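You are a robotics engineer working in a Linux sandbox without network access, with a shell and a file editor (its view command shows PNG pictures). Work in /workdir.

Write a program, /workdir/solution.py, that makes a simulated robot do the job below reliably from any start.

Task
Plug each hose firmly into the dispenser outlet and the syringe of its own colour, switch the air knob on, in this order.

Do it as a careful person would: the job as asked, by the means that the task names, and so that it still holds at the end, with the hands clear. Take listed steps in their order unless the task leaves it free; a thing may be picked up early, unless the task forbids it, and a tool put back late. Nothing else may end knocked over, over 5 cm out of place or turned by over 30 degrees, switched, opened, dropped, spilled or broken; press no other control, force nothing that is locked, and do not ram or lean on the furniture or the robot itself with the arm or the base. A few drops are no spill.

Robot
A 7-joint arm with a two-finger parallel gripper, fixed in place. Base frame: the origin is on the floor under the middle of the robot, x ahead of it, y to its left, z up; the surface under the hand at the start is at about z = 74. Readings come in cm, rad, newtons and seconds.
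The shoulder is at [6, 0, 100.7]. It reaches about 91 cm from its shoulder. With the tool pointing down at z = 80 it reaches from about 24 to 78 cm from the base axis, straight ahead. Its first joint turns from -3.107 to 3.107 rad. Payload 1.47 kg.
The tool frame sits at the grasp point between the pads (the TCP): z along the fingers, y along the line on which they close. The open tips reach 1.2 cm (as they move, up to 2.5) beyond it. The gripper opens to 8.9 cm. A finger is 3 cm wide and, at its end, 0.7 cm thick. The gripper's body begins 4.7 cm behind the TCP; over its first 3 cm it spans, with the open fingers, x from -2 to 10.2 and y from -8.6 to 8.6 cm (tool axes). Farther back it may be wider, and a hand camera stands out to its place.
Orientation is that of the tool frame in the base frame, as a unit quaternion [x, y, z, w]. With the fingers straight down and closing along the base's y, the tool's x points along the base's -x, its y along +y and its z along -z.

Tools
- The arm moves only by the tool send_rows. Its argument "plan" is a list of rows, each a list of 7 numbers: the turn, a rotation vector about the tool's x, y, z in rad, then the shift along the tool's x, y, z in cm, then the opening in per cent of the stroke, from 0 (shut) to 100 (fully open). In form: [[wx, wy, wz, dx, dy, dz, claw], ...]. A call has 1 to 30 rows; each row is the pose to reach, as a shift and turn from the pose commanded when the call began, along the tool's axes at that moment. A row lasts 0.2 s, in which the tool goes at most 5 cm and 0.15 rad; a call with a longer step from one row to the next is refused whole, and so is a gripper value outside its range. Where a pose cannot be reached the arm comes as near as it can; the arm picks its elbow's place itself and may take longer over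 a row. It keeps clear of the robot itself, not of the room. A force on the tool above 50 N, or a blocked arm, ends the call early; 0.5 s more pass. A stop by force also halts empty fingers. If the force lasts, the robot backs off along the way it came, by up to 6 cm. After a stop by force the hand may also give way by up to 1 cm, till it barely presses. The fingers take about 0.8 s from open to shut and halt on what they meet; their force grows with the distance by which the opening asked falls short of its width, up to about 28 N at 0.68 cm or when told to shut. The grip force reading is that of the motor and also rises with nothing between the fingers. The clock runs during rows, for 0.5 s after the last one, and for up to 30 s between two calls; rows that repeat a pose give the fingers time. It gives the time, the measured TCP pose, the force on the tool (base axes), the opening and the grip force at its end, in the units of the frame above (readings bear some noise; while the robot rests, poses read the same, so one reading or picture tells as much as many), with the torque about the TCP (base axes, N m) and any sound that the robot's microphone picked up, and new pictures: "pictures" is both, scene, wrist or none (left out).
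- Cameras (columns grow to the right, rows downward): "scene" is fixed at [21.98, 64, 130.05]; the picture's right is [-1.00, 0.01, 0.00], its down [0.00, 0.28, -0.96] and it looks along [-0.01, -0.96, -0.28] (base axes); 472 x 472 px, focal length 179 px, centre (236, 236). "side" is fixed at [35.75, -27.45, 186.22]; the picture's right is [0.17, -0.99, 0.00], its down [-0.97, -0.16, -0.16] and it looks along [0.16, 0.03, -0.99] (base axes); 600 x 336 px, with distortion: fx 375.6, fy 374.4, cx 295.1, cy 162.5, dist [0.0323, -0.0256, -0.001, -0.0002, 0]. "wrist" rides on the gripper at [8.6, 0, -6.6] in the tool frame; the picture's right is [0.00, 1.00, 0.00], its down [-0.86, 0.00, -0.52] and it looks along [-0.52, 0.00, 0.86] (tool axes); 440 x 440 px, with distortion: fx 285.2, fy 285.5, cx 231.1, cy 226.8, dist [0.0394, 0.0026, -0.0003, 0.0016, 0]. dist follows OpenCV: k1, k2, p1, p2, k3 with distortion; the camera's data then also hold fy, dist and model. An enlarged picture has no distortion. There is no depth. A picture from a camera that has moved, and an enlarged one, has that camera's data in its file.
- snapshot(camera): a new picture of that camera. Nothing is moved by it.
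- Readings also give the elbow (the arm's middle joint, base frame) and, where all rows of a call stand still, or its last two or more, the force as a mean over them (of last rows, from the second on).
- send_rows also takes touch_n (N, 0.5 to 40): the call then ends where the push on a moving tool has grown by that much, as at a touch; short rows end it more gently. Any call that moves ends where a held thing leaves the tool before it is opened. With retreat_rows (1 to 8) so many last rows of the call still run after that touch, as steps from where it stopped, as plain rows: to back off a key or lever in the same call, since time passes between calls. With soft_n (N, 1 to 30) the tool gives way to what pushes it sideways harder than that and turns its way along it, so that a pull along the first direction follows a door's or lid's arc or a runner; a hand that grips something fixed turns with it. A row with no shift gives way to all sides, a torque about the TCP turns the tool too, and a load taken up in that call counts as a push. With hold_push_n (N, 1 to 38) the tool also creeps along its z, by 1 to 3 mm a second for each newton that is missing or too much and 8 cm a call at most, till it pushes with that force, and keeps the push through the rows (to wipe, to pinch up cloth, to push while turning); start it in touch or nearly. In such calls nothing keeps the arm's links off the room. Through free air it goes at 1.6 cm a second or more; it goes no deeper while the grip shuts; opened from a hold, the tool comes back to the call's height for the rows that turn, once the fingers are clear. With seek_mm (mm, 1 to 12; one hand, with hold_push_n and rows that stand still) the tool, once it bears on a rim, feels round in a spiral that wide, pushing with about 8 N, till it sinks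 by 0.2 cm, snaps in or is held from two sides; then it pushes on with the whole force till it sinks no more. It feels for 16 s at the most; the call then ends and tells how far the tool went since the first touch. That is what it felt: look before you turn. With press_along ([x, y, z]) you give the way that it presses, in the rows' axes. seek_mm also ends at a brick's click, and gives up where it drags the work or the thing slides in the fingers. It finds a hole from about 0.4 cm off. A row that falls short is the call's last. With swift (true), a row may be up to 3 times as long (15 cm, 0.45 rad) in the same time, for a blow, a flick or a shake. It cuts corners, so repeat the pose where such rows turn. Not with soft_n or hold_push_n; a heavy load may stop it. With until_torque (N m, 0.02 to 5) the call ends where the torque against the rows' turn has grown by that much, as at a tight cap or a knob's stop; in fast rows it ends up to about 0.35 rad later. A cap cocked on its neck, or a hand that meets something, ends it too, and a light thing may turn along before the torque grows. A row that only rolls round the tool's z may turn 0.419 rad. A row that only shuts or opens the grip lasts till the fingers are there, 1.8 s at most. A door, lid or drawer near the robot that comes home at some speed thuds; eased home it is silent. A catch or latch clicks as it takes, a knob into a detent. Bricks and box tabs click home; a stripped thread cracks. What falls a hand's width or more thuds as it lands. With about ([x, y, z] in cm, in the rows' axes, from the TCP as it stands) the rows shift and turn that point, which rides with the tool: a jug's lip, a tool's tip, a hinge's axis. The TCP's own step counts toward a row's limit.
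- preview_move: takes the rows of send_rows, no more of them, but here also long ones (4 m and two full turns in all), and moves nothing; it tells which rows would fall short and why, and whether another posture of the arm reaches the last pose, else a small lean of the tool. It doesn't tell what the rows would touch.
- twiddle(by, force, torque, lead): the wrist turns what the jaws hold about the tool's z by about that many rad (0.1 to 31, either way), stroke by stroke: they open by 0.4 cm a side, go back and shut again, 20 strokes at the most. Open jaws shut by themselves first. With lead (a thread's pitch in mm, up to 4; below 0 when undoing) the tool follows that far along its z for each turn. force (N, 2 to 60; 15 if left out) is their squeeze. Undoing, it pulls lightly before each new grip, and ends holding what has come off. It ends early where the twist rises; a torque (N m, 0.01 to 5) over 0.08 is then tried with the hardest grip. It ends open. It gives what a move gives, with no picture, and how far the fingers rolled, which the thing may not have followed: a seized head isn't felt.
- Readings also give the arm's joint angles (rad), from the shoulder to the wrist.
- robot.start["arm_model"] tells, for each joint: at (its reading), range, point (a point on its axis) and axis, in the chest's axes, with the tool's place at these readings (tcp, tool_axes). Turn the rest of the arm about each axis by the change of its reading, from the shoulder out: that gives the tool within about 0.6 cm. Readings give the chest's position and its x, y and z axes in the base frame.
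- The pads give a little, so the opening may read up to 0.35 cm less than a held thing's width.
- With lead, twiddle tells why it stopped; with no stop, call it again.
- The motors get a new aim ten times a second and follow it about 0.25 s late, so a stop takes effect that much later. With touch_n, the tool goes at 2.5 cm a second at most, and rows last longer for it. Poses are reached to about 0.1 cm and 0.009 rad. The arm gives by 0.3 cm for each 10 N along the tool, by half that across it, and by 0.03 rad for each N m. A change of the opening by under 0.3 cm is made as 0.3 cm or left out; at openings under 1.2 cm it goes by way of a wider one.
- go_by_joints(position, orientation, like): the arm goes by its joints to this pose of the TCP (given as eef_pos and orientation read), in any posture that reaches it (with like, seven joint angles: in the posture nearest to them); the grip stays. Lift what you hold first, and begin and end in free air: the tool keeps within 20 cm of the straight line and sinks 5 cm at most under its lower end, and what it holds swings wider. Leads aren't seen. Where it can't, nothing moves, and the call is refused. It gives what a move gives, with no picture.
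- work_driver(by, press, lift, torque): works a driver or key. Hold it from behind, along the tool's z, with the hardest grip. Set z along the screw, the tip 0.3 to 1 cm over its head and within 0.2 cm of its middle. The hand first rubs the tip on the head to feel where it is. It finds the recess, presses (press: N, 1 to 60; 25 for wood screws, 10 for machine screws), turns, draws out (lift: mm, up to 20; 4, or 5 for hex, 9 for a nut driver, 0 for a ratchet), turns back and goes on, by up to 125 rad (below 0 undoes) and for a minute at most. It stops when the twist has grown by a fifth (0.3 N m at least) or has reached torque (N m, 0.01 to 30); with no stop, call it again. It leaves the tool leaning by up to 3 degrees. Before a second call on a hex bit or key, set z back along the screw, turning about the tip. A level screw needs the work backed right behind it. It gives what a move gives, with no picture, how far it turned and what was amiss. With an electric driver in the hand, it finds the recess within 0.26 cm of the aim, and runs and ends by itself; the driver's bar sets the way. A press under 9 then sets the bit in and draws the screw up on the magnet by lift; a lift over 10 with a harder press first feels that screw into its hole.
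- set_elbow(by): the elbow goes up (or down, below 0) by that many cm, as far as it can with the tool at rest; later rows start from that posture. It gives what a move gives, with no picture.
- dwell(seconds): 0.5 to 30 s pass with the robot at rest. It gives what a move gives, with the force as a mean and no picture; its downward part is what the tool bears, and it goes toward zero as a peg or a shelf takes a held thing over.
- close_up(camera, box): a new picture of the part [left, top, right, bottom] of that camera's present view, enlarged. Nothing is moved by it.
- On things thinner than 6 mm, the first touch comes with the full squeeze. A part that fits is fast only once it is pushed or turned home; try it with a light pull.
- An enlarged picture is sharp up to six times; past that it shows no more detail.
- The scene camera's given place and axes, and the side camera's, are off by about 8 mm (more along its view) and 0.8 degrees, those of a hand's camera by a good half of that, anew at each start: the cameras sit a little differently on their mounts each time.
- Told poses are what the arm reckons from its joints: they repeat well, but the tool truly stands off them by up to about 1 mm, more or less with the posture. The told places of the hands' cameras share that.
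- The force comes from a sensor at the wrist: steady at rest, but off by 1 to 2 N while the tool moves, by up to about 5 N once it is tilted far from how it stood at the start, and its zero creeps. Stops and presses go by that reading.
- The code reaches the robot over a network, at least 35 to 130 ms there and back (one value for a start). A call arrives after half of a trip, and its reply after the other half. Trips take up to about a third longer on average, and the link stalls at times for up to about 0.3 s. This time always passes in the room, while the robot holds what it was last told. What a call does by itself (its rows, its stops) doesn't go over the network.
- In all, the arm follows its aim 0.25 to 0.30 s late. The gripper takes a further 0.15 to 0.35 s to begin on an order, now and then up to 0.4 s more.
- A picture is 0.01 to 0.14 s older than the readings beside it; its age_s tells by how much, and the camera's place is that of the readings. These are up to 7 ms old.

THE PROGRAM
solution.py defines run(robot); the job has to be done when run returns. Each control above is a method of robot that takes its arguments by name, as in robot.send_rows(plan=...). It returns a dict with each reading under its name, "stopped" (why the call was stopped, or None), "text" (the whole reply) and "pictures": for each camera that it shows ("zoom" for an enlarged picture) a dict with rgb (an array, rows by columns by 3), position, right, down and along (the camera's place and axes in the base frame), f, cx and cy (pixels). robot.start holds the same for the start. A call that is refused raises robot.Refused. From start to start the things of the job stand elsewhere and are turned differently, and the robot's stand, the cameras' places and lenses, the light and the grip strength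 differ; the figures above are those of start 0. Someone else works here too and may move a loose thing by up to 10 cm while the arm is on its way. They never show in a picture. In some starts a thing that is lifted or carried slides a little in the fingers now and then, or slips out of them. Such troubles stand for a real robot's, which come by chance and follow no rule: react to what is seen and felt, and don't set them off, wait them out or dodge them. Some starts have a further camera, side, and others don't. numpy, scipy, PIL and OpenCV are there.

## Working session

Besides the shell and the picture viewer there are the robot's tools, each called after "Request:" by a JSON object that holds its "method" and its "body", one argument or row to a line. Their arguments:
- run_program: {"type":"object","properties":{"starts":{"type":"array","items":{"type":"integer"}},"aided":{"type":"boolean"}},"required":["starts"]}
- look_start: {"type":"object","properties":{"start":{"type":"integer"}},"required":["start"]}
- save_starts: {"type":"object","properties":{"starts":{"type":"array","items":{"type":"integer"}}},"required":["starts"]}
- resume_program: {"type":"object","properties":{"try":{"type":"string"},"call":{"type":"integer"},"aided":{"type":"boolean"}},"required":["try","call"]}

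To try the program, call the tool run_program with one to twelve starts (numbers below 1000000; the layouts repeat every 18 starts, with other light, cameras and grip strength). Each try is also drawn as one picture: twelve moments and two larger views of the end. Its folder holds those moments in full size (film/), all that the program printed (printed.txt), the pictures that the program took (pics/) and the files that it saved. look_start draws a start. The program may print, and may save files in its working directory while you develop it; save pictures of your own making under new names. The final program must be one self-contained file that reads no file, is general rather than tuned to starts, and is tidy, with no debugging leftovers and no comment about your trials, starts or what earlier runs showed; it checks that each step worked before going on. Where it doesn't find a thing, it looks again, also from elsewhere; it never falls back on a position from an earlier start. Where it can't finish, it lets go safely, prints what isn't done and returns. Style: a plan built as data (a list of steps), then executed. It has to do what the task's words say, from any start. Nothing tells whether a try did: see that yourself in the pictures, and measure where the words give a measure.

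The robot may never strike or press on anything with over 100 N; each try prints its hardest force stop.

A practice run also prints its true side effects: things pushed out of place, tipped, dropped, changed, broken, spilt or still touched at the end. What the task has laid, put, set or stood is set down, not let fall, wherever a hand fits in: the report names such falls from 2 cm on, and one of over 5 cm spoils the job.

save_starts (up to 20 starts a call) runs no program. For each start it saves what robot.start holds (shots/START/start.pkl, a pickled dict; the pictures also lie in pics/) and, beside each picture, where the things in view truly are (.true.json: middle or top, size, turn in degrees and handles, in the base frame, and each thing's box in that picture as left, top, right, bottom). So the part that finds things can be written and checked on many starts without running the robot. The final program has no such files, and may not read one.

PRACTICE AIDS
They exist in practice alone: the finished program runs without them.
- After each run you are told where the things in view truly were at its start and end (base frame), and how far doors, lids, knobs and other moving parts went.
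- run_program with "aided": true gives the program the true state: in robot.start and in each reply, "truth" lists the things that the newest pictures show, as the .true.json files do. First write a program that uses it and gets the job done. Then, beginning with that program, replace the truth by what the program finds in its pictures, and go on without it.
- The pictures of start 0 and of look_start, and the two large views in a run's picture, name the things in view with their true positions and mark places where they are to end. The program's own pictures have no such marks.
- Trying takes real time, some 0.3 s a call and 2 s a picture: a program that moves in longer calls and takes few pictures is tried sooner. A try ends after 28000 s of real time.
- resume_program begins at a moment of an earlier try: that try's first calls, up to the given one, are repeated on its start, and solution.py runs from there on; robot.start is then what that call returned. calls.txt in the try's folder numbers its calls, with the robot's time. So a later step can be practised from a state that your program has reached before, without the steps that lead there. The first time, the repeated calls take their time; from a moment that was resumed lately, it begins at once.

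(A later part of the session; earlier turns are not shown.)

```bash
cd /workdir && md5sum solution.py final_a.py && ls runs | tail -15 && cat runs/059_start146/printed.txt && wc -l runs/059_start146/calls.txt && ls runs/059_start146 runs/059_start146/pics | head -80
```

```text
262273b433827b846a1853b9ff602d9b  solution.py
262273b433827b846a1853b9ff602d9b  final_a.py
056_start139
057_start139
058_start139
059_start108
059_start111
059_start112
059_start113
059_start114
059_start116
059_start117
059_start118
059_start119
059_start133
059_start146
059_start181
Not done:
  plug the second syringe (the red hose cannot be reached)
  check all plugs (the red hose cannot be reached)
  switch the air on (the air stays off, for no plug is home in the red syringe)
395 runs/059_start146/calls.txt
runs/059_start146:
calls.txt
film
film.png
pics
printed.txt
solution.py

runs/059_start146/pics:
000_scene.json
000_scene.png
000_side.json
000_side.png
000_wrist.json
000_wrist.png
003_zoom.json
003_zoom.png
006_zoom.json
006_zoom.png
008_zoom.json
008_zoom.png
011_zoom.json
011_zoom.png
015_zoom.json
015_zoom.png
019_zoom.json
019_zoom.png
022_zoom.json
022_zoom.png
028_zoom.json
028_zoom.png
033_zoom.json
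033_zoom.png
038_zoom.json
038_zoom.png
041_zoom.json
041_zoom.png
044_zoom.json
044_zoom.png
046_zoom.json
046_zoom.png
049_zoom.json
049_zoom.png
051_zoom.json
051_zoom.png
055_zoom.json
055_zoom.png
060_zoom.json
060_zoom.png
063_zoom.json
063_zoom.png
067_zoom.json
067_zoom.png
068_zoom.json
068_zoom.png
069_zoom.json
069_zoom.png
072_zoom.json
072_zoom.png
073_zoom.json
073_zoom.png
092_zoom.json
092_zoom.png
093_zoom.json
093_zoom.png
097_zoom.json
097_zoom.png
103_zoom.json
103_zoom.png
106_zoom.json
106_zoom.png
133_zoom.json
133_zoom.png
134_zoom.json
134_zoom.png
152_zoom.json
152_zoom.png
153_zoom.json
153_zoom.png
170_zoom.json
```

View /workdir/runs/059_start146/film.png

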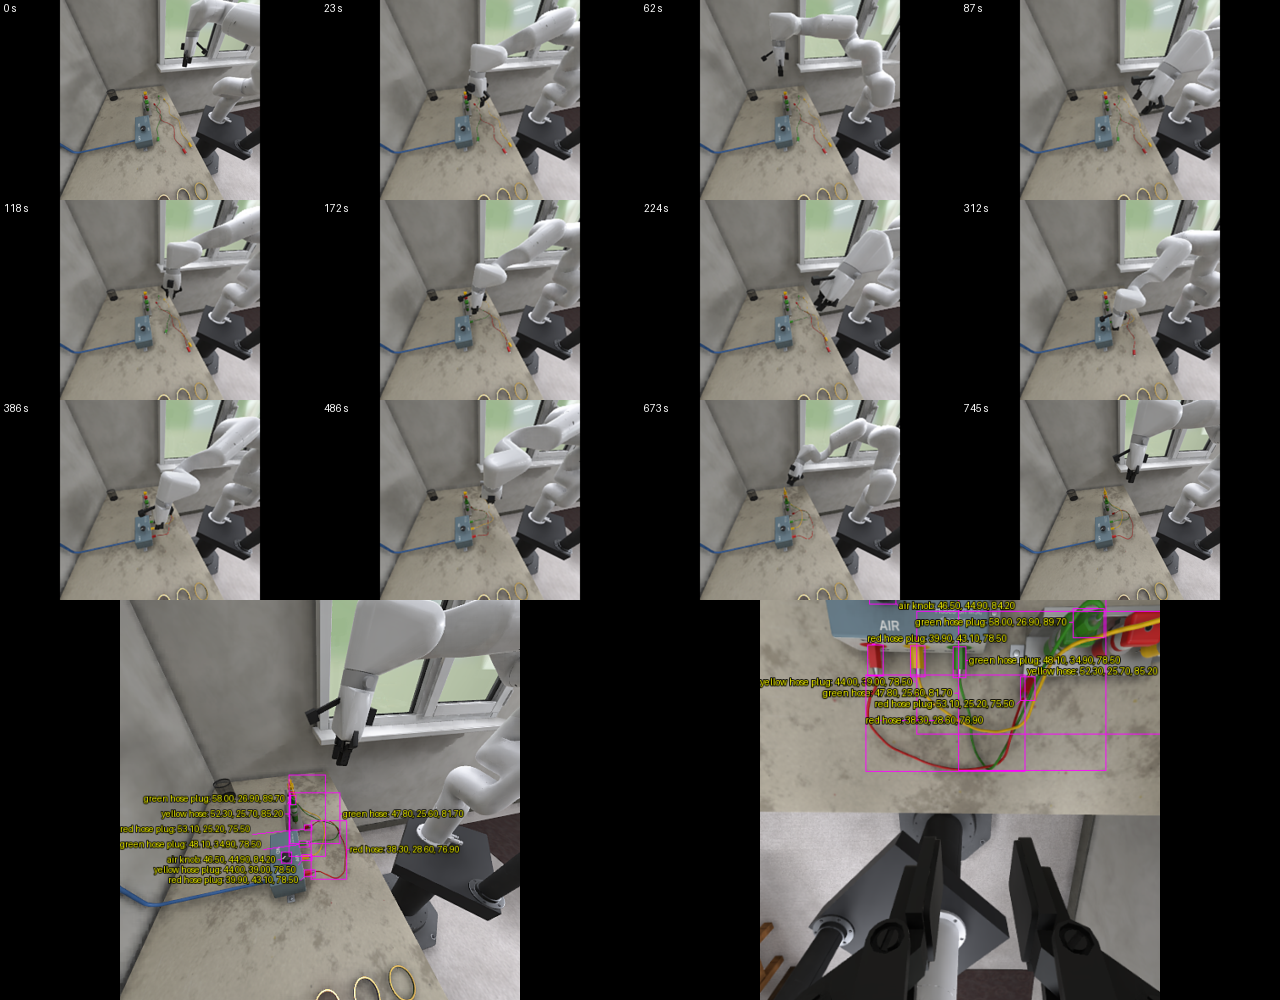

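```bash
cd /workdir && wc -l src/*.py && cat src/d_job.py
```

```text
   322 src/a_base.py
   367 src/b_vision.py
   339 src/c_bench.py
   951 src/d_job.py
  1979 total


# ---------------------------------------------------------------------------- the job

class Job:
    """The steps of the work. Each raises Failed unless it has seen or felt that it worked."""

    # The bearings at which the arm can look over the table. Every second one is tried first.
    FAN = np.arange(90, -61, -15) * DEG
    # Hand heading, hand pitch and distance of the views that measure the holes.
    OUTLET_VIEWS = [(140, -10, 30), (-140, -10, 30), (-170, -35, 23), (110, -5, 24), (-110, -5, 24),
                    (-165, -15, 26), (165, -15, 26)]
    SYRINGE_VIEWS = [(-170, -25, 20), (-90, 30, 24), (0, 31, 22), (0, 5, 30), (130, 0, 24),
                     (0, 55, 22), (-45, 55, 24), (-130, -15, 22), (30, 50, 24), (-170, -38, 28)]
    PLUG_VIEWS = {'outlet': [(0, 31, 24), (30, 38, 24), (-30, 38, 24)],
                  'syringe': [(-170, -38, 20), (-150, -38, 20), (-178, -30, 24)]}
    CANOPY_VIEWS = [(-80, 55, 36), (0, 5, 36), (40, 45, 38), (-30, 40, 42), (30, 31, 42)]
    # Camera places over the bench (x, y from the end's usual area, height) and hand pitches for finding plugs.
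    SEARCH_VIEWS = [(-15, 0, 42, 31), (-6, -9, 38, 31), (-9, 14, 42, 31),
                    (-22, 0, 36, 50), (-15, 0, 55, 31), (2, -5, 40, 15)]
    # Aims across a socket, tried in turn while the pin lands on the rim.
    AIMS = [(0, 0), (0, 0), (0, 0.25), (0, -0.25), (0.25, 0), (-0.25, 0), (0, 0.45), (0, -0.45)]
    # The pushes on a plug as it is held and from behind.
    PUSHES = (5, 10, 14, 18, 22, 25, 28, 31, 33)
    PUSHES_BEHIND = (8, 15, 22, 27, 31, 35, 38, 41)
    # How far a pin that is in its hole advances at least, from one push to another.
    ENTRY = {(0, 14): 0.08, (0, 18): 0.17, (14, 25): 0.05}
    # Doubt in the pose of a held plug, along and about its axes.
    STEADY = np.array([0.3, 0.05, 0.002, 0.002, 0.002, 0.002])
    SLID = np.array([0.4, 0.05, 0.25, 0.1, 0.01, 0.01])
    SWUNG = np.array([0.4, 0.05, 0.25, 0.1, 0.1, 0.01])
    SEATED = np.array([0.4, 0.08, 0.08, 0.3, 0.04, 0.04])
    # How far back from the TCP the hand keeps off hanging hoses when it picks a plug up.
    FRONT_OF_HAND = 10.1
    # The widest gap under a plug that counts as home, and under one that has snapped in and will go no farther.
    FLUSH = 0.22
    LATCHED = 0.4
    # The opening at which the fingers are free of a plug.
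    RELEASE = 3.2

    def __init__(self, robot):
        self.arm = Arm(robot)
        self.eye = Eye(self.arm)
        self.bench = self.pilot = None
        self.overviews = []     # the wide views in which the station was found
        self.held = None        # the pose of the plug in the fingers, in the tool frame
        self.match = 0.0        # how well that pose fitted the picture when the plug was taken
        self.taken_at = None    # where the hand took it
        self.tried = []         # the grips that the hand has set out for
        self.left_at = []       # where it has left things while it frees one plug

    # -- finding the station

    def overview(self, bearing):
        """A wide picture of the table in that direction, or from as near to it as the arm gets."""
        arm = self.arm
        bearing = np.clip(bearing, self.FAN.min(), self.FAN.max())
        spot = arm.chain.shoulder * [1, 1, 0] + 52 * towards(bearing) + TABLE * UP
        pose = self.eye.aimed(spot, 55, attitude(bearing, 40 * DEG))
        posture = arm.chain.posture(pose)
        if posture is None or not arm.swing(pose, posture):
            with suppress(Short):
                arm.move(pose)
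        return self.eye.look()

    def find_station(self):
        """Look round for the dispenser's knob, then beside it for the syringes."""
        arm = self.arm
        arm.slide(arm.pose + max(0.0, TABLE + 44 - arm.pose.p[2]) * UP)
        offsets = np.abs(self.FAN - arm.chain.bearing(arm.pose.p))
        for bearing in self.FAN[np.lexsort([offsets, np.arange(len(self.FAN)) % 2])]:
            view = self.overview(bearing)
            self.eye.balance(view)
            knobs = find_knobs(view)
            if knobs and self.find_syringes(view, arm.chain.bearing(view.on_level(knobs[0][0], TABLE + 11))):
                return
        raise Failed('the dispenser and the syringes were not found')

    def find_syringes(self, view, bearing):
        """Add views round the knob's bearing until they place it and the three syringes."""
        views = [view]
        for turn in (-12, -30, 6, 24, -45):
            views.append(self.overview(bearing + turn * DEG))
            if len(views) == 2:
                self.eye.balance(views[-1])
            knobs = triangulate([(view, knob) for view in views for knob, _ in find_knobs(view)])
            holes = {colour: [hole for hole in self.holes_in(views, colour) if knobs and hole[2] > knobs[0][2] - 2]
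                     for colour in COLOURS}
            syringes = row_of_three(holes)
            note('station', turn, knobs[:1], syringes)  # DEV
            if syringes:
                self.bench = Bench(knobs[0], syringes, self.arm.chain.shoulder)
                self.pilot, self.overviews = Pilot(self.arm, self.bench), views
                return True
        return False

    @staticmethod
    def holes_in(views, colour):
        return triangulate([(view, pixel) for view in views for pixel in find_holes(view, colour)[:6]])

    def view_from(self, points, heading, pitch, distance, margin=3.0):
        """A picture of points from that side, or None where the arm cannot get there."""
        axes = self.bench.attitude(heading * DEG, pitch * DEG)
        pose = self.eye.aimed(np.reshape(points, (-1, 3)).mean(0), distance, axes, above=0.15)
        if not self.pilot.reaches(pose, self.arm.width, 2.0):
            note('   no view', heading, pitch, distance)  # DEV
            return None
        self.pilot.go(pose)
        return self.eye.look(points, margin)

    def views_of(self, points, places, most=6):
        return list(itertools.islice(filter(None, (self.view_from(points, *place) for place in places)), most))

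    def measure_holes(self):
        """Find the outlets, then fit the six holes and the camera's mount to views from all sides."""
        bench = self.bench
        panel = bench.frame([[bench.front, y, TABLE + 4.5] for y in (-10, 6)])
        views = self.views_of(panel, self.OUTLET_VIEWS)
        outlets = row_of_three({colour: [hole for hole in self.holes_in(views, colour)
                                         if hole[2] < bench.knob[2] and np.linalg.norm(hole - bench.knob) < 20]
                                for colour in COLOURS})
        if outlets is None:
            raise Failed('the outlets were not found')
        bench.sockets += [Socket('outlet', colour, hole) for colour, hole in outlets.items()]
        views += self.views_of([socket.hole for socket in bench.of('syringe')], self.SYRINGE_VIEWS) + self.overviews
        found = {(view, colour): find_holes(view, colour) for view in views for colour in COLOURS}
        holes = np.array([socket.hole for socket in bench.sockets])
        for tolerance in (2.0, 0.2):
            sightings = []
            for view, (index, socket) in itertools.product(views, enumerate(bench.sockets)):
                facing = unit(holes[index] - view.camera.p) @ bench.way_in(socket)
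                near = [pixel for pixel in found[view, socket.colour]
                        if np.linalg.norm(pixel - view.project(holes[index])) < tolerance * view.scale(holes[index])]
                sightings += [(view, index, pixel) for pixel in near[:1] if facing > 0.3]
            counts = np.bincount([index for _, index, _ in sightings], minlength=len(holes))
            if counts.min() < 2:
                raise Failed('not every hole could be measured')
            self.eye.mount, holes = adjust(sightings, holes)
            note('adjust', counts, self.eye.mount[:3], self.eye.mount[3:] / DEG)  # DEV
        for socket, hole in zip(bench.sockets, holes):
            socket.hole = hole
        bench.settle()
        self.measure_knob()
        note('holes', bench.heading / DEG, bench.knob, '\n', bench.frame.local(holes).T)  # DEV
        pickle.dump((self.eye.mount, self.eye.gain, bench.knob, [(s.kind, s.colour, s.hole) for s in bench.sockets]), open('cal.pkl', 'wb'))  # DEV

    def measure_knob(self):
        """Place the knob's top exactly, from two sides."""
        sightings = []
        for place in ((0, 18, 22), (0, 44, 22), (50, 20, 24), (-50, 20, 24)):
            view = self.view_from(self.bench.knob, *place, margin=5.0)
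            sightings += [(view, knob) for knob, _ in find_knobs(view)[:1]] if view else []
            found = triangulate(sightings)
            if found:
                self.bench.knob = found[0]
                self.bench.settle()
                return
        raise Failed('the knob could not be measured')

    # -- finding and freeing plugs

    def look_down(self, x, y, height, pitch=31):
        """A picture of the table from that place over the bench, or None where the arm cannot get there."""
        for back in (0, 5, 10):
            axes = self.bench.attitude(0, (pitch + back) * DEG)
            pose = Pose(self.bench.frame([x - back, y, TABLE + height]) - axes @ self.eye.seat.p, axes)
            if self.pilot.admits(pose, STROKE, 2.0):
                self.pilot.go(pose)
                self.arm.open_to(STROKE)
                return self.bench.hide(self.eye.look())
        return None

    def locate(self, socket):
        """The loose plug that belongs into socket (None where none lies in sight), and a view of the table there."""
        bench, partner = self.bench, self.bench.partner(socket)
        own, other = [bench.frame.local([each.hole for each in bench.of(kind)])[:, 1].mean()
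                      for kind in (socket.kind, partner.kind)]
        side, sights = np.sign(own - other), []
        for view in filter(None, (self.look_down(x, own + (8 - y) * side, *rest) for x, y, *rest in self.SEARCH_VIEWS)):
            plugs = find_plugs(view, socket.colour)
            plug = max(plugs, key=lambda plug: side * bench.frame.local(plug.p)[1], default=None)
            on_own_side = plug and side * (bench.frame.local(plug.p)[1] - (own + other) / 2) > 0
            if plug and (partner.plugged or len(plugs) > 1 or on_own_side):
                return plug, view
            sights.append((plug, view))
        if not sights:
            raise Failed('the arm cannot look at the table')
        return max(sights, key=lambda sight: (sight[0] is not None, sight[1].mask(socket.colour).sum()))

    def survey(self, socket):
        """Find where the hoses of the other syringes hang."""
        bench = self.bench
        colours = [other.colour for other in bench.of('syringe') if other.plugged and other.colour != socket.colour]
        area = np.array([other.hole for other in bench.sockets]) * [1, 1, 0] + bench.frame.R @ [-9, 0, TABLE + 9]
        views = self.views_of(area, [(*place, 30.0) for place in self.CANOPY_VIEWS], 3) if colours else []
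        self.pilot.canopy = Canopy(bench, views, colours)
        if colours: cv2.imwrite(f'canopy_{int(self.arm.clock):04d}.png', cv2.resize(np.uint8(np.clip(self.pilot.canopy.top[::-1, ::-1] - TABLE, 0, 25) * 10), None, fx=4, fy=4, interpolation=0))  # DEV

    def approach(self, grip, margin=0.25, depth=30.0):
        """The pose from which the hand can come down to grip, or None.

        It keeps that margin to the dispenser and the rack and, back to that depth, off the hanging hoses.
        """
        bench, pilot, pose, width = self.bench, self.pilot, grip.pose(), grip.opening
        if (bench.gap(pose(hand_points(width)), bench.boxes()) < margin or pilot.snags([pose], width, depth)
                or not pilot.admits(pose, width, 0.25)):
            return None
        for hover in (self.hover(pose), pose + bench.frame.R @ [-4, 0, 10], pose + bench.frame.R @ [-8, 0, 9]):
            route = [pose, pose + 3 * UP, hover]
            if (not pilot.snags(route, width, depth) and pilot.passable(route, width, 0.25)
                    and pilot.reaches(hover, width)):
                return hover
        return None

    def is_spent(self, grip):
        """Whether grip has come to nothing twice already."""
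        return sum(grip.resembles(other) for other in self.tried) >= 2

    def is_free(self, grip, tangle):
        return not self.is_spent(grip) and tangle.spares(grip)

    def ready(self, socket, plug, pitch, margin=0.25):
        """Whether the hand has room to take a plug that lies so, and to lift it towards socket."""
        aloft = socket.hole * [1, 1, 0] + self.pilot.HIGH * UP - 10 * self.bench.frame.R[:, 0]
        return (not self.pilot.canopy.covers(np.linspace(plug.p + 4 * UP, aloft, 40))
                and self.approach(plug_grip(plug, STYLES[socket.kind], pitch), margin, self.FRONT_OF_HAND) is not None)

    def pitch_for(self, socket, plug, view):
        """The best pitch at which to take plug to socket as it lies, or None."""
        style, tangle = STYLES[socket.kind], Tangle(view, socket.colour, plug)
        if tilt_of(plug) < -4 * DEG:
            return None
        for pitch in style.pick_pitches:
            grip = plug_grip(plug, style, pitch)
            if self.is_free(grip, tangle) and self.ready(socket, plug, pitch):
                held = grip.pose().inverse() * plug
                if self.route_for(held, self.ways(self.lifted(grip.pose()), self.lined_up(socket, held, 2.5))):
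                    return pitch
        return None

    @staticmethod
    def hover(pose):
        return pose + 11 * unit(0.3 * UP - pose.R[:, 2])

    def in_front(self, plug):
        """Whether the plug lies where its hose cannot run behind the syringes."""
        local, columns = self.bench.frame.local(plug.p), np.array(self.bench.columns)
        return local[0] < self.bench.front - 3.5 or local[1] > columns[:, 1, 1].max() + 6

    def unthread(self, rank):
        """Bring the plug for a syringe out in front of the rack."""
        self.free(self.bench.ranked('syringe')[rank], to_take=False)

    def free(self, socket, to_take=True):
        """Shift the plug for socket until it lies in front and ready to be taken.

        Gives its pose, the pitch at which to take it and a close view of it.
        """
        crossed, self.left_at = 0, []
        for attempt in range(16):
            self.survey(socket)
            plug, view = self.locate(socket)
            if plug: note(self.arm.clock, 'free', socket, self.bench.frame.local(plug.p), round(wrap(heading_of(plug.R[:, 0]) - self.bench.heading) / DEG), self.in_front(plug), to_take and [(self.is_free(plug_grip(plug, STYLES[socket.kind], p), Tangle(view, socket.colour, plug)), bool(self.ready(socket, plug, p))) for p in STYLES[socket.kind].pick_pitches])  # DEV
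            try:
                if plug is None:
< truncated lines 271-651 >
...d([TIP, 0, 0]), axes)

    def bear(self, way, force, tip, start, zero, yielding):
        """One step towards pushing tip with that force along way, with the hand turned as at start.

        Across way, the hand either yields to what it feels or keeps to the line that it started on.
        """
        arm = self.arm
        lacking, lever, drift = -force * way - (arm.force - zero), arm.pose.R @ tip, np.zeros(3)
        if not yielding:
            lacking, drift = (lacking @ way) * way, np.cross(way, np.cross(arm.pose(tip) - start(tip), way))
        give = -arm.chain.compliance(arm.joints) @ np.r_[lacking, np.cross(lever / 100, lacking)]
        righting = 0.6 * spin_of(start.R @ arm.pose.R.T)
        arm.nudge(100 * give[:3] - np.cross(righting, lever) - drift, give[3:] + righting)
        note('     ', force, self.bench.frame.R.T @ (arm.force - zero), self.bench.frame.R.T @ (arm.pose(tip) - self.dbg), arm.width)  # DEV
        return arm.pose(tip)

    def rock(self, way, reach):
        """Go to and fro across way, which frees a pin that is cocked in its hole."""
        arm = self.arm
        across = reach * unit(np.cross(way, arm.pose.R[:, 1]))
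        arm.send([arm.pose + np.sin(phase) * across for phase in np.linspace(0, 2 * np.pi, 13)[1:]] + [arm.pose] * 2)

    def blocked(self, depths):
        """Whether the depths reached under each push tell of a pin that stands on the rim."""
        return any(depths[high] - depths[low] < least for (low, high), least in self.ENTRY.items() if high in depths)

    def push(self, way, tip, forces, travel, entering):
        """Feel forward, then push harder step by step.

        Gives 'home' once the plug has snapped in and holds a light pull, 'rim' where the pin finds no
        hole and 'stiff' where the fingers slip or the forces run out. It ends with no load on the hand.
        """
        arm, outcome = self.arm, 'stiff'
        arm.nudge()
        zero, start, aimed = arm.force, arm.pose, arm.pose(tip)
        arm.sounds = ''
        for _ in range(7):
            if (zero - arm.force) @ way > 1.8:
                break
            arm.nudge(0.17 * way)
        else:
            return 'rim'
        touch, depths = arm.pose(tip), {0: 0.0}
        note('      touch', self.bench.frame.R.T @ (arm.force - zero), self.bench.frame.R.T @ (touch - self.dbg))  # DEV
        for force in forces:
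            point = self.bear(way, force, tip, start, zero, yielding=entering)
            if not entering and force > 28 and 'snap' not in arm.sounds and not arm.stopped:
                self.rock(way, 0.35 if force < 33 else 0.6)
                note('      rocked', self.bench.frame.R.T @ (arm.force - zero), self.bench.frame.R.T @ (arm.pose(tip) - self.dbg), arm.width)  # DEV
            depths[force], astray = (point - touch) @ way, np.linalg.norm(np.cross(point - aimed, way))
            if force == 10:
                aimed = point
            if 'snap' in arm.sounds:
                outcome = 'home'
            elif entering and (self.blocked(depths) or astray > (0.45 if force <= 10 else 0.36) or arm.width < 1.3):
                outcome = 'rim'
            if outcome != 'stiff' or depths[force] > travel or astray > 0.7 or arm.stopped:
                break
        seating = [min(force + 4, forces[-1])] if outcome == 'home' and arm.width > 0.5 else []
        for force in (*seating, 4, 0):
            self.bear(way, force, tip, start, zero, yielding=entering or force < 10)
        if 'snap' not in arm.sounds:
            return outcome
        for force in (-4, 0):
            self.bear(way, force, tip, start, zero, yielding=True)
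        return 'stiff' if 'pop' in arm.sounds else 'home'

    def insert(self, socket):
        """Push the held plug into socket and let go of it."""
        arm, way = self.arm, self.bench.way_in(socket)
        self.dbg = socket.hole  # DEV
        self.carry(self.lined_up(socket, self.held, 2.5))
        for aim in self.AIMS:
            held = self.inspect(socket.colour)
            pose = self.lined_up(socket, held, 0.3, aim)
            if not self.pilot.admits(pose + 0.8 * way, arm.width, 0.0):
                raise Mishap('the hand has no room at the socket')
            arm.move(pose - 0.8 * way, pose, pace=0.8, turn=0.05)
            arm.nudge(pose.p - arm.pose.p)
            firm = np.linalg.norm(held.p - self.held.p) < 0.3
            outcome = self.push(way, held([TIP, 0, 0]), self.PUSHES if firm else self.PUSHES[:4], 0.65, entering=True)
            note(arm.clock, 'insert', socket, aim, outcome)  # DEV
            if outcome != 'rim':
                break
            arm.move(arm.pose - 2.5 * way, pace=0.5)
        else:
            raise Mishap('the pin does not find the hole')
        self.held = self.taken_at = None
        socket.snapped, socket.presses, socket.gap = outcome == 'home', 0, 0.6
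        socket.state = 'home' if socket.snapped else 'started'
        arm.open_to(self.RELEASE)

    def push_from_behind(self, socket):
        """Take the ferrule of a plug that is part way in, and push on the plug's shoulder."""
        arm, style, way = self.arm, STYLES[socket.kind], self.bench.way_in(socket)
        axes = self.bench.attitude(style.heading, style.shoulder_pitch)
        corner = axes @ [PAD, 0, reach_of_fingers(0.8)]
        past = unit(axes[:, 2] - (axes[:, 2] @ way) * way)
        beside = Pose(socket.hole - (BODY - 1.05) * way + 0.1 * past - corner, axes)
        if np.linalg.norm(beside.p - arm.pose.p) > 3:
            upright = Pose(beside.p, self.bench.attitude(style.heading, style.pitch))
            self.pilot.go(self.hover(upright))
            arm.open_to(self.RELEASE)
            arm.move(upright - 4 * upright.R[:, 2])
        arm.move(beside, pace=0.8, turn=0.06)
        for back in (1.2, 0.85):
            pose = beside - (socket.gap + back) * way
            arm.open_to(self.RELEASE)
            arm.move(pose, pace=0.8)
            arm.nudge(pose.p - arm.pose.p)
            arm.open_to(0)
            note('   ferrule', arm.width)  # DEV
            if arm.width > 0.5:
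                self.dbg = socket.hole  # DEV
                outcome = self.push(way, arm.pose.local(socket.hole), self.PUSHES_BEHIND, 1.0, entering=False)
                break
        else:
            outcome = 'rim'
        note(arm.clock, 'behind', socket, outcome)  # DEV
        if outcome == 'rim':
            if arm.width > 0.2:
                self.lower()
            raise Mishap('the plug has come out of its hole')
        arm.open_to(self.RELEASE)
        if outcome == 'home':
            socket.state, socket.snapped = 'home', True
        else:
            socket.presses += 1

    def withdraw(self, socket):
        """Back the open fingers away from the plug in socket."""
        style = STYLES[socket.kind]
        upright = Pose(self.arm.pose.p, self.bench.attitude(style.heading, style.pitch))
        self.arm.slide(upright - 4 * upright.R[:, 2], self.hover(upright), pace=1.5)

    def examine(self, socket):
        """Look at socket, and correct its state where the pictures show the plug standing off or absent.

        A plug that was not heard to snap in counts as home only if it stays flush after several full presses.
        """
        seated, gaps = self.bench.seated(socket), []
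        for place in self.PLUG_VIEWS[socket.kind]:
            view = self.view_from(seated.p, *place)
            if view is None:
                continue
            view.hide_hose(socket.colour, seated.p)
            view.hidden |= view.outline(seated(corners((1.0, -2.0, -2.0), (4.0, 2.0, 2.0)))) | (view.image.max(2) < 25)
            fits = [fit_plug(view, socket.colour, seated.varied(np.array([-0.1, 0, 0, roll, 0, 0])), self.SEATED)
                    for roll in (0, 0.5)]
            pose, match = max(fits, key=lambda fit: fit[1])
            note('   gap', socket, seated.local(pose.p), round(match, 2))  # DEV
            pickle.dump((view.image.astype(np.float16), view.focal, view.centre, view.camera.p, view.camera.R, seated.p, seated.R, pose.p, pose.R, socket.colour, 0), open(f'gap_{int(self.arm.clock):04d}.pkl', 'wb'))  # DEV
            gap = -seated.local(pose.p)[0]
            if match > 0.7 and gap < PIN + 0.1:
                gaps.append(gap)
                if gap < self.FLUSH:
                    break
        if gaps:
            limit = self.LATCHED if socket.snapped and socket.presses > 1 else self.FLUSH
            socket.gap = max(0.0, min(gaps))
            socket.state = 'home' if socket.gap < limit and (socket.snapped or socket.presses > 3) else 'started'
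        elif self.bare(socket):
            socket.state, socket.snapped, socket.presses = 'empty', False, 0

    def bare(self, socket):
        """Whether the hole of socket is to be seen."""
        for place in (self.OUTLET_VIEWS if socket.kind == 'outlet' else self.SYRINGE_VIEWS)[:3]:
            view = self.view_from(socket.hole, *place)
            for pixel in find_holes(view, socket.colour) if view else []:
                if np.linalg.norm(pixel - view.project(socket.hole)) < 0.3 * view.scale(socket.hole):
                    return True
        return False

    def plug_in(self, kind, rank):
        """Bring a plug of its colour home in a socket."""
        socket, reason = self.bench.ranked(kind)[rank], 'it stays short of home'
        for _ in range(12):
            if socket.state == 'home':
                return
            try:
                if socket.state == 'empty':
                    self.pick(socket)
                    self.insert(socket)
                short = socket.state == 'started'
                if short:
                    self.push_from_behind(socket)
                self.withdraw(socket)
                if short:
                    self.examine(socket)
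            except Mishap as mishap:
                note(self.arm.clock, 'MISHAP', mishap)  # DEV
                reason, was_there = str(mishap), np.linalg.norm(self.arm.pose.p - socket.hole) < 9
                self.put_back()
                if was_there or socket.plugged:
                    self.examine(socket)
        if socket.state != 'home':
            raise Failed(f'no plug is in the {socket}: {reason}')

    def check_plugs(self):
        """Look at all six plugs and put right those that are not home."""
        for _ in range(3):
            for socket in self.bench.sockets:
                self.examine(socket)
            if all(socket.state == 'home' for socket in self.bench.sockets):
                return
            for kind, rank in itertools.product(STYLES, range(len(COLOURS))):
                self.plug_in(kind, rank)

    # -- the air

    def turn_left(self):
        """The clockwise turn that the white bar on the knob still lacks to point at ON."""
        knob = self.bench.knob
        for place in ((0, 31, 22), (30, 31, 26), (-30, 25, 26)):
            view = self.view_from(knob, *place)
            if view is None:
                continue
            top = view.outline([knob + 1.4 * towards(angle) for angle in np.arange(0, 6.3, 0.2)])
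            light = view.image.min(2)
            bright = top & (light > (np.percentile(light[top], 99) + np.median(light[top])) / 2)
            bar = view.on_level(max(blobs(bright, 1), key=len, default=np.zeros((3, 2))), knob[2])
            _, extents, axes = np.linalg.svd(bar - bar.mean(0), full_matrices=False)
            if extents[0] > 2.5 * extents[1] and np.linalg.norm(bar.mean(0) - knob) > 0.3:
                heading = heading_of(axes[0] * np.sign(axes[0] @ (bar.mean(0) - knob)))
                return wrap(heading - self.bench.heading - self.bench.ON)
        raise Failed('the bar on the knob is not to be seen')

    def switch_on(self):
        """Turn the knob clockwise until its bar points at ON."""
        arm, bench = self.arm, self.bench
        loose = [str(socket) for socket in bench.sockets if socket.state != 'home']
        if loose:
            raise Failed('the air stays off, for no plug is home in the ' + ', '.join(loose))
        left = self.turn_left()
        for _ in range(4):
            pose = Pose(bench.knob + (reach_of_fingers(3.0) - 1.0) * UP, bench.attitude(left / 2, 0))
            self.pilot.go(pose + 5 * UP)
            arm.open_to(5.0)
            arm.move(pose, pace=0.5, touch_n=4)
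            arm.open_to(0)
            note('   knob width', arm.width, arm.force, left / DEG)  # DEV
            arm.slide(Pose(arm.pose.p, spin(-(left + 3 * DEG) * UP) @ arm.pose.R), turn=0.06, until_torque=1.0)
            note('   turned', arm.reply['ft_torque'], arm.force, arm.stopped)  # DEV
            arm.open_to(5.0)
            arm.move(arm.pose + 5 * UP, pace=1.5)
            left = self.turn_left()
            note('   left', left / DEG)  # DEV
            if left < 4 * DEG:
                return
        raise Failed('the knob does not reach ON')

    def stand_clear(self):
        self.pilot.go(self.pilot.hub() + 8 * UP)


# ---------------------------------------------------------------------------- the plan

@dataclass(frozen=True)
class Step:
    aim: str
    action: object
    arguments: tuple = ()
    vital: bool = False     # nothing after it can be done without it
    proof: bool = False     # it can only be done once all before it has been made good


def make_plan():
    ranks = list(enumerate(('first', 'second', 'third')))
    return [Step('find the dispenser and the syringes', Job.find_station, vital=True),
            Step('measure the holes and the knob', Job.measure_holes, vital=True),
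            *[Step(f'bring out the plug for the {name} syringe', Job.unthread, (rank,)) for rank, name in ranks],
            *[Step(f'plug the {name} {kind}', Job.plug_in, (kind, rank)) for kind in STYLES for rank, name in ranks],
            Step('check all plugs', Job.check_plugs),
            Step('switch the air on', Job.switch_on, proof=True),
            Step('take the hand clear', Job.stand_clear)]


def perform(job, step):
    """Do one step, again after a mishap. Gives None, or why it could not be done."""
    for _ in range(3):
        try:
            return step.action(job, *step.arguments)
        except (Failed, ValueError, job.arm.robot.Refused) as failure:
            note(job.arm.clock, 'FAILED', step.aim, failure)  # DEV
            reason = failure
        with suppress(Failed):
            job.put_back()
        if not isinstance(reason, Mishap):
            break
    return reason


def run(robot):
    job, plan, undone = Job(robot), make_plan(), []
    for index, step in enumerate(plan):
        reason = perform(job, step)
        if reason is not None:
            undone.append(f'{step.aim} ({reason})')
            if step.vital:
                undone += [later.aim for later in plan[index + 1:]]
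                break
        elif step.proof:
            undone.clear()
    if undone:
        print('Not done:', *undone, sep='\n  ')
```

```bash
cd /workdir && cut -c1-160 runs/059_start146/calls.txt | sed -n 290,395p; ls runs/059_start146/pics | grep png | tail -40
```

```text
290 523.3 s close_up
291 537.6 s send_rows
292 541.4 s go_by_joints
293 542.8 s send_rows
294 546.9 s send_rows
295 549.3 s send_rows
296 550.5 s send_rows
297 552.0 s send_rows
298 557.7 s send_rows
299 559.7 s send_rows
300 561.0 s send_rows
301 562.6 s send_rows
302 564.6 s send_rows
303 566.6 s go_by_joints
304 566.7 s close_up
305 570.5 s go_by_joints
306 570.6 s close_up
307 573.4 s go_by_joints
308 573.5 s close_up
309 575.7 s go_by_joints
310 577.3 s send_rows
311 577.5 s close_up
312 577.7 s close_up
313 595.2 s send_rows
314 596.9 s send_rows
315 601.5 s go_by_joints
316 601.6 s close_up
317 605.4 s go_by_joints
318 605.5 s close_up
319 608.3 s go_by_joints
320 608.5 s close_up
321 610.6 s go_by_joints
322 612.3 s send_rows
323 612.4 s close_up
324 612.7 s close_up
325 613.0 s close_up
326 613.4 s close_up
327 613.7 s close_up
328 618.8 s go_by_joints
329 620.7 s send_rows
330 620.8 s close_up
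331 623.9 s send_rows
332 628.3 s send_rows
333 630.6 s send_rows
334 632.0 s send_rows
335 632.2 s close_up
336 639.1 s send_rows
337 641.0 s send_rows
338 641.1 s close_up
339 642.8 s send_rows
340 644.0 s send_rows
341 645.3 s send_rows
342 646.6 s send_rows
343 647.8 s send_rows
344 649.1 s send_rows
345 650.3 s send_rows
346 651.6 s send_rows
347 652.9 s send_rows
348 654.1 s send_rows
349 655.4 s send_rows
350 656.6 s send_rows
351 658.1 s send_rows
352 660.0 s send_rows
353 661.2 s send_rows
354 662.5 s send_rows
355 663.9 s send_rows
356 665.4 s send_rows
357 667.9 s send_rows
358 669.5 s go_by_joints
359 669.6 s close_up
360 672.8 s go_by_joints
361 673.0 s close_up
362 676.0 s go_by_joints
363 676.2 s close_up
364 678.5 s go_by_joints
365 678.7 s close_up
366 680.4 s go_by_joints
367 680.5 s close_up
368 683.5 s go_by_joints
369 683.6 s close_up
370 687.9 s go_by_joints
371 689.1 s send_rows
372 689.3 s close_up
373 692.9 s send_rows
374 694.1 s go_by_joints
375 695.3 s send_rows
376 695.5 s close_up
377 699.4 s send_rows
378 700.7 s go_by_joints
379 701.9 s send_rows
380 702.1 s close_up
381 705.4 s send_rows
382 709.0 s go_by_joints
383 709.2 s close_up
384 712.9 s go_by_joints
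385 713.1 s close_up
386 715.9 s go_by_joints
387 716.0 s close_up
388 718.2 s go_by_joints
389 719.9 s send_rows
390 720.0 s close_up
391 720.2 s close_up
392 739.1 s send_rows
393 740.8 s send_rows
394 742.4 s send_rows
395 744.5 s go_by_joints
300_zoom.png
303_zoom.png
305_zoom.png
308_zoom.png
309_zoom.png
325_zoom.png
327_zoom.png
329_zoom.png
332_zoom.png
333_zoom.png
348_zoom.png
351_zoom.png
353_zoom.png
356_zoom.png
357_zoom.png
362_zoom.png
364_zoom.png
366_zoom.png
369_zoom.png
370_zoom.png
371_zoom.png
372_zoom.png
373_zoom.png
376_zoom.png
381_zoom.png
385_zoom.png
406_zoom.png
409_zoom.png
411_zoom.png
413_zoom.png
415_zoom.png
417_zoom.png
420_zoom.png
424_zoom.png
428_zoom.png
432_zoom.png
434_zoom.png
436_zoom.png
439_zoom.png
440_zoom.png
```

```bash
cd /workdir && sed -n 255,470p src/d_job.py
```

```text
        """Shift the plug for socket until it lies in front and ready to be taken.

        Gives its pose, the pitch at which to take it and a close view of it.
        """
        crossed, self.left_at = 0, []
        for attempt in range(16):
            self.survey(socket)
            plug, view = self.locate(socket)
            if plug: note(self.arm.clock, 'free', socket, self.bench.frame.local(plug.p), round(wrap(heading_of(plug.R[:, 0]) - self.bench.heading) / DEG), self.in_front(plug), to_take and [(self.is_free(plug_grip(plug, STYLES[socket.kind], p), Tangle(view, socket.colour, plug)), bool(self.ready(socket, plug, p))) for p in STYLES[socket.kind].pick_pitches])  # DEV
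            try:
                if plug is None:
                    moved = self.haul(socket) or self.draw_out(socket, view)
                elif not self.in_front(plug):
                    moved = self.shift(socket, plug, view) or self.dislodge(socket, plug)
                elif not to_take:
                    return None
                elif socket.kind == 'syringe' and crossed < 3 and self.uncross(socket, view):
                    moved, crossed = True, crossed + 1
                else:
                    close = self.bench.hide(self.eye.look(plug.p, margin=4.0))
                    plug = fit_resting([close], socket.colour, plug)
                    pitch = self.pitch_for(socket, plug, view)
                    if pitch is not None:
                        return plug, pitch, close
                    remedies = [self.shift, self.make_way]
                    if Tangle(view, socket.colour, plug).covers(plug) or attempt % 3 == 2:
                        remedies.reverse()
                    moved = any(remedy(socket, plug, view) for remedy in remedies) or self.dislodge(socket, plug)
                if not moved:
                    raise Failed(f'the {socket.colour} hose cannot be reached')
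            except Mishap:
                note('   mishap', repr(__import__('sys').exc_info()[1]))  # DEV
                self.let_go()
        raise Failed(f'the {socket.colour} plug could not be laid free')

    def neighbours(self, socket, view):
        """The other empty sockets of that kind, each with a plug of its colour that lies in view."""
        return [(other, plug) for other in self.bench.of(socket.kind) if other is not socket and not other.plugged
                for plug in find_plugs(view, other.colour)]

    def make_way(self, socket, plug, view):
        """Shift a plug nearby whose hose lies against the one for socket."""
        around = plug([[x, y, -0.4] for x in np.arange(-2.5, 2.6, 0.2) for y in np.arange(-2.2, 2.3, 0.2)])
        return any(self.shift(other, near, view) for other, near in self.neighbours(socket, view)
                   if np.linalg.norm(near.p - plug.p) < 12
                   and view.sample(view.mask(other.colour), around).mean() > 0.03)

    def uncross(self, socket, view):
        """Bring a plug to the front whose hose lies over the one for socket, and would be wound round it."""
        bench = self.bench
        hose = bench.frame.local(view.on_level(np.argwhere(view.mask(socket.colour))[:, ::-1], TABLE + HOSE / 2))
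        for other, plug in self.neighbours(socket, view):
            local = bench.frame.local(plug.p)
            gaps = np.linalg.norm(hose - local, axis=1)
            if gaps.min() > 14 or hose[gaps.argmin(), 0] > local[0] + 1:
                continue
            if (self.ends_on_top(view, plug, other.colour, socket.colour)
                    and self.shift(other, plug, view, behind=hose[gaps < gaps.min() + 10, 0].min() - 5)):
                return True
        return False

    def ends_on_top(self, view, plug, colour, other):
        """Whether the hose of plug lies over the other one where the two cross nearest to plug."""
        meetings, seen = find_meetings(view, colour, other), []
        for point in sorted(meetings, key=lambda point: np.linalg.norm(point - plug.p)):
            if any(np.linalg.norm(point - middle) < 4 for middle in seen):
                continue
            seen.append(point)
            close = self.bench.hide(self.eye.look(point, margin=9.0))
            over, under = [[np.linalg.norm(crossing - plug.p) for crossing in find_crossings(close, *pair)]
                           for pair in ((other, colour), (colour, other))]
            note('   crossings', colour, other, self.bench.frame.local(plug.p), self.bench.frame.local(point), np.array(over), np.array(under))  # DEV
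            if over or under:
                return min(over, default=np.inf) < min(under, default=np.inf)
        return False

    def grips_on_hose(self, socket, view, end):
        partner = self.bench.partner(socket)
        return hose_grips([(point, heading) for point, heading in find_hose(view, socket.colour)
                           if self.bench.frame.local(point)[0] > self.bench.EDGE + 2.5
                           and not (partner.plugged and np.linalg.norm(point - partner.hole) < 13)], end)

    def shift(self, socket, plug, view, behind=np.inf):
        """Draw plug onto open table, about as far out as behind. False where there is no way to."""
        tangle = Tangle(view, socket.colour, plug)

        def routes(grip):
            if np.linalg.norm(grip.spot - plug.p) < 7:
                return self.drag_routes(grip, self.resting_places(socket, plug, grip, tangle, behind))
            return self.pulls(plug.p, grip) if np.isinf(behind) else []

        return self.drag(spare_grips(plug) + self.grips_on_hose(socket, view, plug.p), routes, tangle)

    def dislodge(self, socket, plug):
        """Move a plug that offers no grip."""
        return self.shift_other_end(socket, plug) or self.rake(plug)

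    def rake(self, plug):
        """Scrape a plug away from the station with the shut fingers."""
        arm, bench = self.arm, self.bench
        for grip in rakes(plug, bench.heading) if bench.frame.local(plug.p)[0] > bench.front - 12 else []:
            hover = None if self.is_spent(grip) else self.approach(grip)
            if hover is not None:
                note('   shift rake', self.bench.frame.local(grip.spot), round(wrap(grip.heading - self.bench.heading) / DEG), round(grip.pitch / DEG), grip.height)  # DEV
                self.tried.append(grip)
                arm.open_to(0)
                self.pilot.go(hover)
                arm.move(grip.pose() + 2 * UP, touch_n=8)
                arm.slide(grip.pose(), pace=0.3, touch_n=2)
                arm.slide(arm.pose + bench.frame.R @ [-0.3, 0, -0.15], arm.pose + bench.frame.R @ [-4, 0, -0.3],
                          pace=0.5, touch_n=12)
                arm.slide(arm.pose + 3 * UP, pace=1.0)
                return True
        return False

    def shift_other_end(self, socket, plug):
        """Pull plug along by the far end of its hose."""
        partner = self.bench.partner(socket)
        end, view = (None, None) if partner.plugged else self.locate(partner)
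        if end is None:
            return False
        grips = spare_grips(end) + self.grips_on_hose(socket, view, end.p)
        grips.sort(key=lambda grip: np.linalg.norm(grip.spot - plug.p) // 6)
        return self.drag(grips, lambda grip: self.pulls(plug.p, grip), Tangle(view, socket.colour, end))

    def draw_out(self, socket, view):
        """Pull at a hose whose plug is hidden or does not lie on the table."""
        unseen = lying(socket.hole, 0.0)
        note('   draw out', socket)  # DEV
        return self.drag(self.grips_on_hose(socket, view, unseen.p), lambda grip: self.pulls(unseen.p, grip),
                         Tangle(view, socket.colour, unseen))

    def haul(self, socket):
        """Bring the end of a hose back that hangs over the table's edge."""
        bench = self.bench
        for view in filter(None, (self.look_down(bench.EDGE + 11, y, 40) for y in (0, -16, -32))):
            hose = [point for point, _ in find_hose(view, socket.colour)]
            end = min(hose, key=lambda point: bench.frame.local(point)[0], default=bench.knob)
            note('   draw out haul', bench.frame.local(end))  # DEV
            if bench.frame.local(end)[0] < bench.EDGE + 2.5:
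                grips = [grip for grip in self.grips_on_hose(socket, view, end) if np.linalg.norm(grip.spot - end) < 12]
                if self.drag(grips, lambda grip: self.hoists(socket, grip), Tangle(view, socket.colour, lying(end, 0))):
                    return True
        return False

    def drag(self, grips, routes, tangle):
        """Take the first of grips that serves, and lay what it holds at the end of one of its routes."""
        arm = self.arm
        for grip in grips:
            hover = self.approach(grip) if self.is_free(grip, tangle) else None
            if hover is None:
                continue
            start = grip.pose()  # DEV
            for route in filter(lambda route: self.is_open(route, grip), routes(grip)):
                note('   shift', self.bench.frame.local(grip.spot), round(wrap(grip.heading - self.bench.heading) / DEG), round(grip.pitch / DEG), grip.thickness, grip.height, self.bench.frame.local(route[-1].p) - self.bench.frame.local(start.p), len(route))  # DEV
                self.tried.append(grip)
                arm.open_to(grip.opening)
                self.pilot.go(hover)
                self.take(grip)
                self.left_at.append(grip.spot + route[-1].p - route[0].p)
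                arm.slide(*route[1:-1], pace=1.0, touch_n=9)
                arm.slide(arm.pose + (route[-1].p[2] + 0.1 - arm.pose.p[2]) * UP, pace=0.5, touch_n=3)
                self.let_go()
                return True
        return False

    def is_open(self, route, grip):
        return not self.pilot.snags(route, grip.opening) and self.pilot.passable(route[:-1], grip.opening, 0.25)

    def drag_routes(self, grip, goals):
        """Ways for the hand from grip to the first goals: low until it is clear of the station, then higher."""
        bench, start = self.bench, grip.pose()
        depth = bench.frame.local(grip.spot)[0] - bench.front
        detours = [[start + bench.frame.R @ [-depth - far, side, 4]] for far in (14, 18, 22) for side in (0, 6)]
        detours = [[]] + detours * bool(self.pilot.canopy.top.any())
        for goal in filter(lambda goal: self.pilot.admits(goal, self.RELEASE, 0.5), itertools.islice(goals, 8)):
            for side, detour in itertools.product((0, -3, 3) if depth > -3 else (0,), detours):
                aside = start + bench.frame.R @ [0, side, 0.7]
                out = aside - max(0.0, depth + 6) * bench.frame.R[:, 0]
                yield [start, start + 0.7 * UP, aside, out, out + 2 * UP, *detour, goal + 3 * UP, goal]

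    def pulls(self, end, grip):
        """Ways for the hand that pull the distant end of a hose along."""
        bench = self.bench
        spot, away = bench.frame.local(grip.spot), bench.frame.R.T @ unit(grip.spot - end)
        shifts = [bench.frame.R @ [min(bench.front - depth - spot[0], 0), pull * away[1], 0]
                  for depth in (16, 13) for pull in ((11, 6, 0) if self.pilot.canopy.top.any() else (4, 0))]
        return self.drag_routes(grip, [grip.pose() + shift for shift in shifts if np.linalg.norm(shift) > 3])

    def hoists(self, socket, grip):
        """Ways for the hand that lift a hanging plug over the table's edge and lay its hose down behind it."""
        bench, start = self.bench, grip.pose()
        inward = bench.front - 12 - bench.frame.local(grip.spot)[0]
        side = np.sign(bench.frame.R[:, 1] @ (bench.partner(socket).hole - socket.hole))
        for along, height in itertools.product((22, 14, 7), (28, 20)):
            top, goal = (start + bench.frame.R @ shift for shift in ([inward, 0, height], [inward, side * along, 0]))
            yield [start, start + 3 * UP, top, goal + 3 * UP, goal]

    def resting_places(self, socket, plug, grip, tangle, behind):
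        """Where the hand may end when it shifts a plug with that grip, the best place first."""
        bench, style, partner = self.bench, STYLES[socket.kind], self.bench.partner(socket)
        spot, by_hose, places = bench.frame.local(grip.spot), grip.thickness == HOSE, []
        turn = 0.0 if by_hose else np.clip(wrap(bench.heading + style.rest_heading - heading_of(plug.R[:, 0])), -1, 1)
        patch = np.array([[x, y, -0.5] for x in np.arange(-3, 3.1, 0.25) for y in np.arange(-3.2, 3.3, 0.25)])
        lane = bench.frame.local(socket.hole)[1] - 6 if socket.kind == 'syringe' and partner.plugged else np.inf
        leash = max(42, np.linalg.norm(plug.p - partner.hole)) if partner.plugged else np.inf
        sideways = np.arange(min(0, lane - spot[1]) - 7.5, 8, 1.5)
        for x, y in itertools.product(bench.front - np.arange(7, 23, 1.5), sideways):
            shift = bench.frame.R @ [x - spot[0], y, 0]
            motion = Pose(grip.spot + shift, spin(turn * UP)) * Pose(-grip.spot, np.eye(3))
            laid = motion * plug
            local = bench.frame.local(laid.p)
            taut = np.linalg.norm(laid.p - partner.hole) > leash
            if np.linalg.norm(shift) > 2.5 and not taut and local[0] < min(bench.front - 6.5, behind + 3.5):
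                crowding = 300 * tangle.share(tangle.others, laid(patch)) + 5 * tangle.fouling(plug, laid)
                pushing = max(0.0, -shift @ plug.R[:, 0]) / 4 + (max(0.0, shift @ plug.R[:, 0]) if by_hose else 0.0)
```

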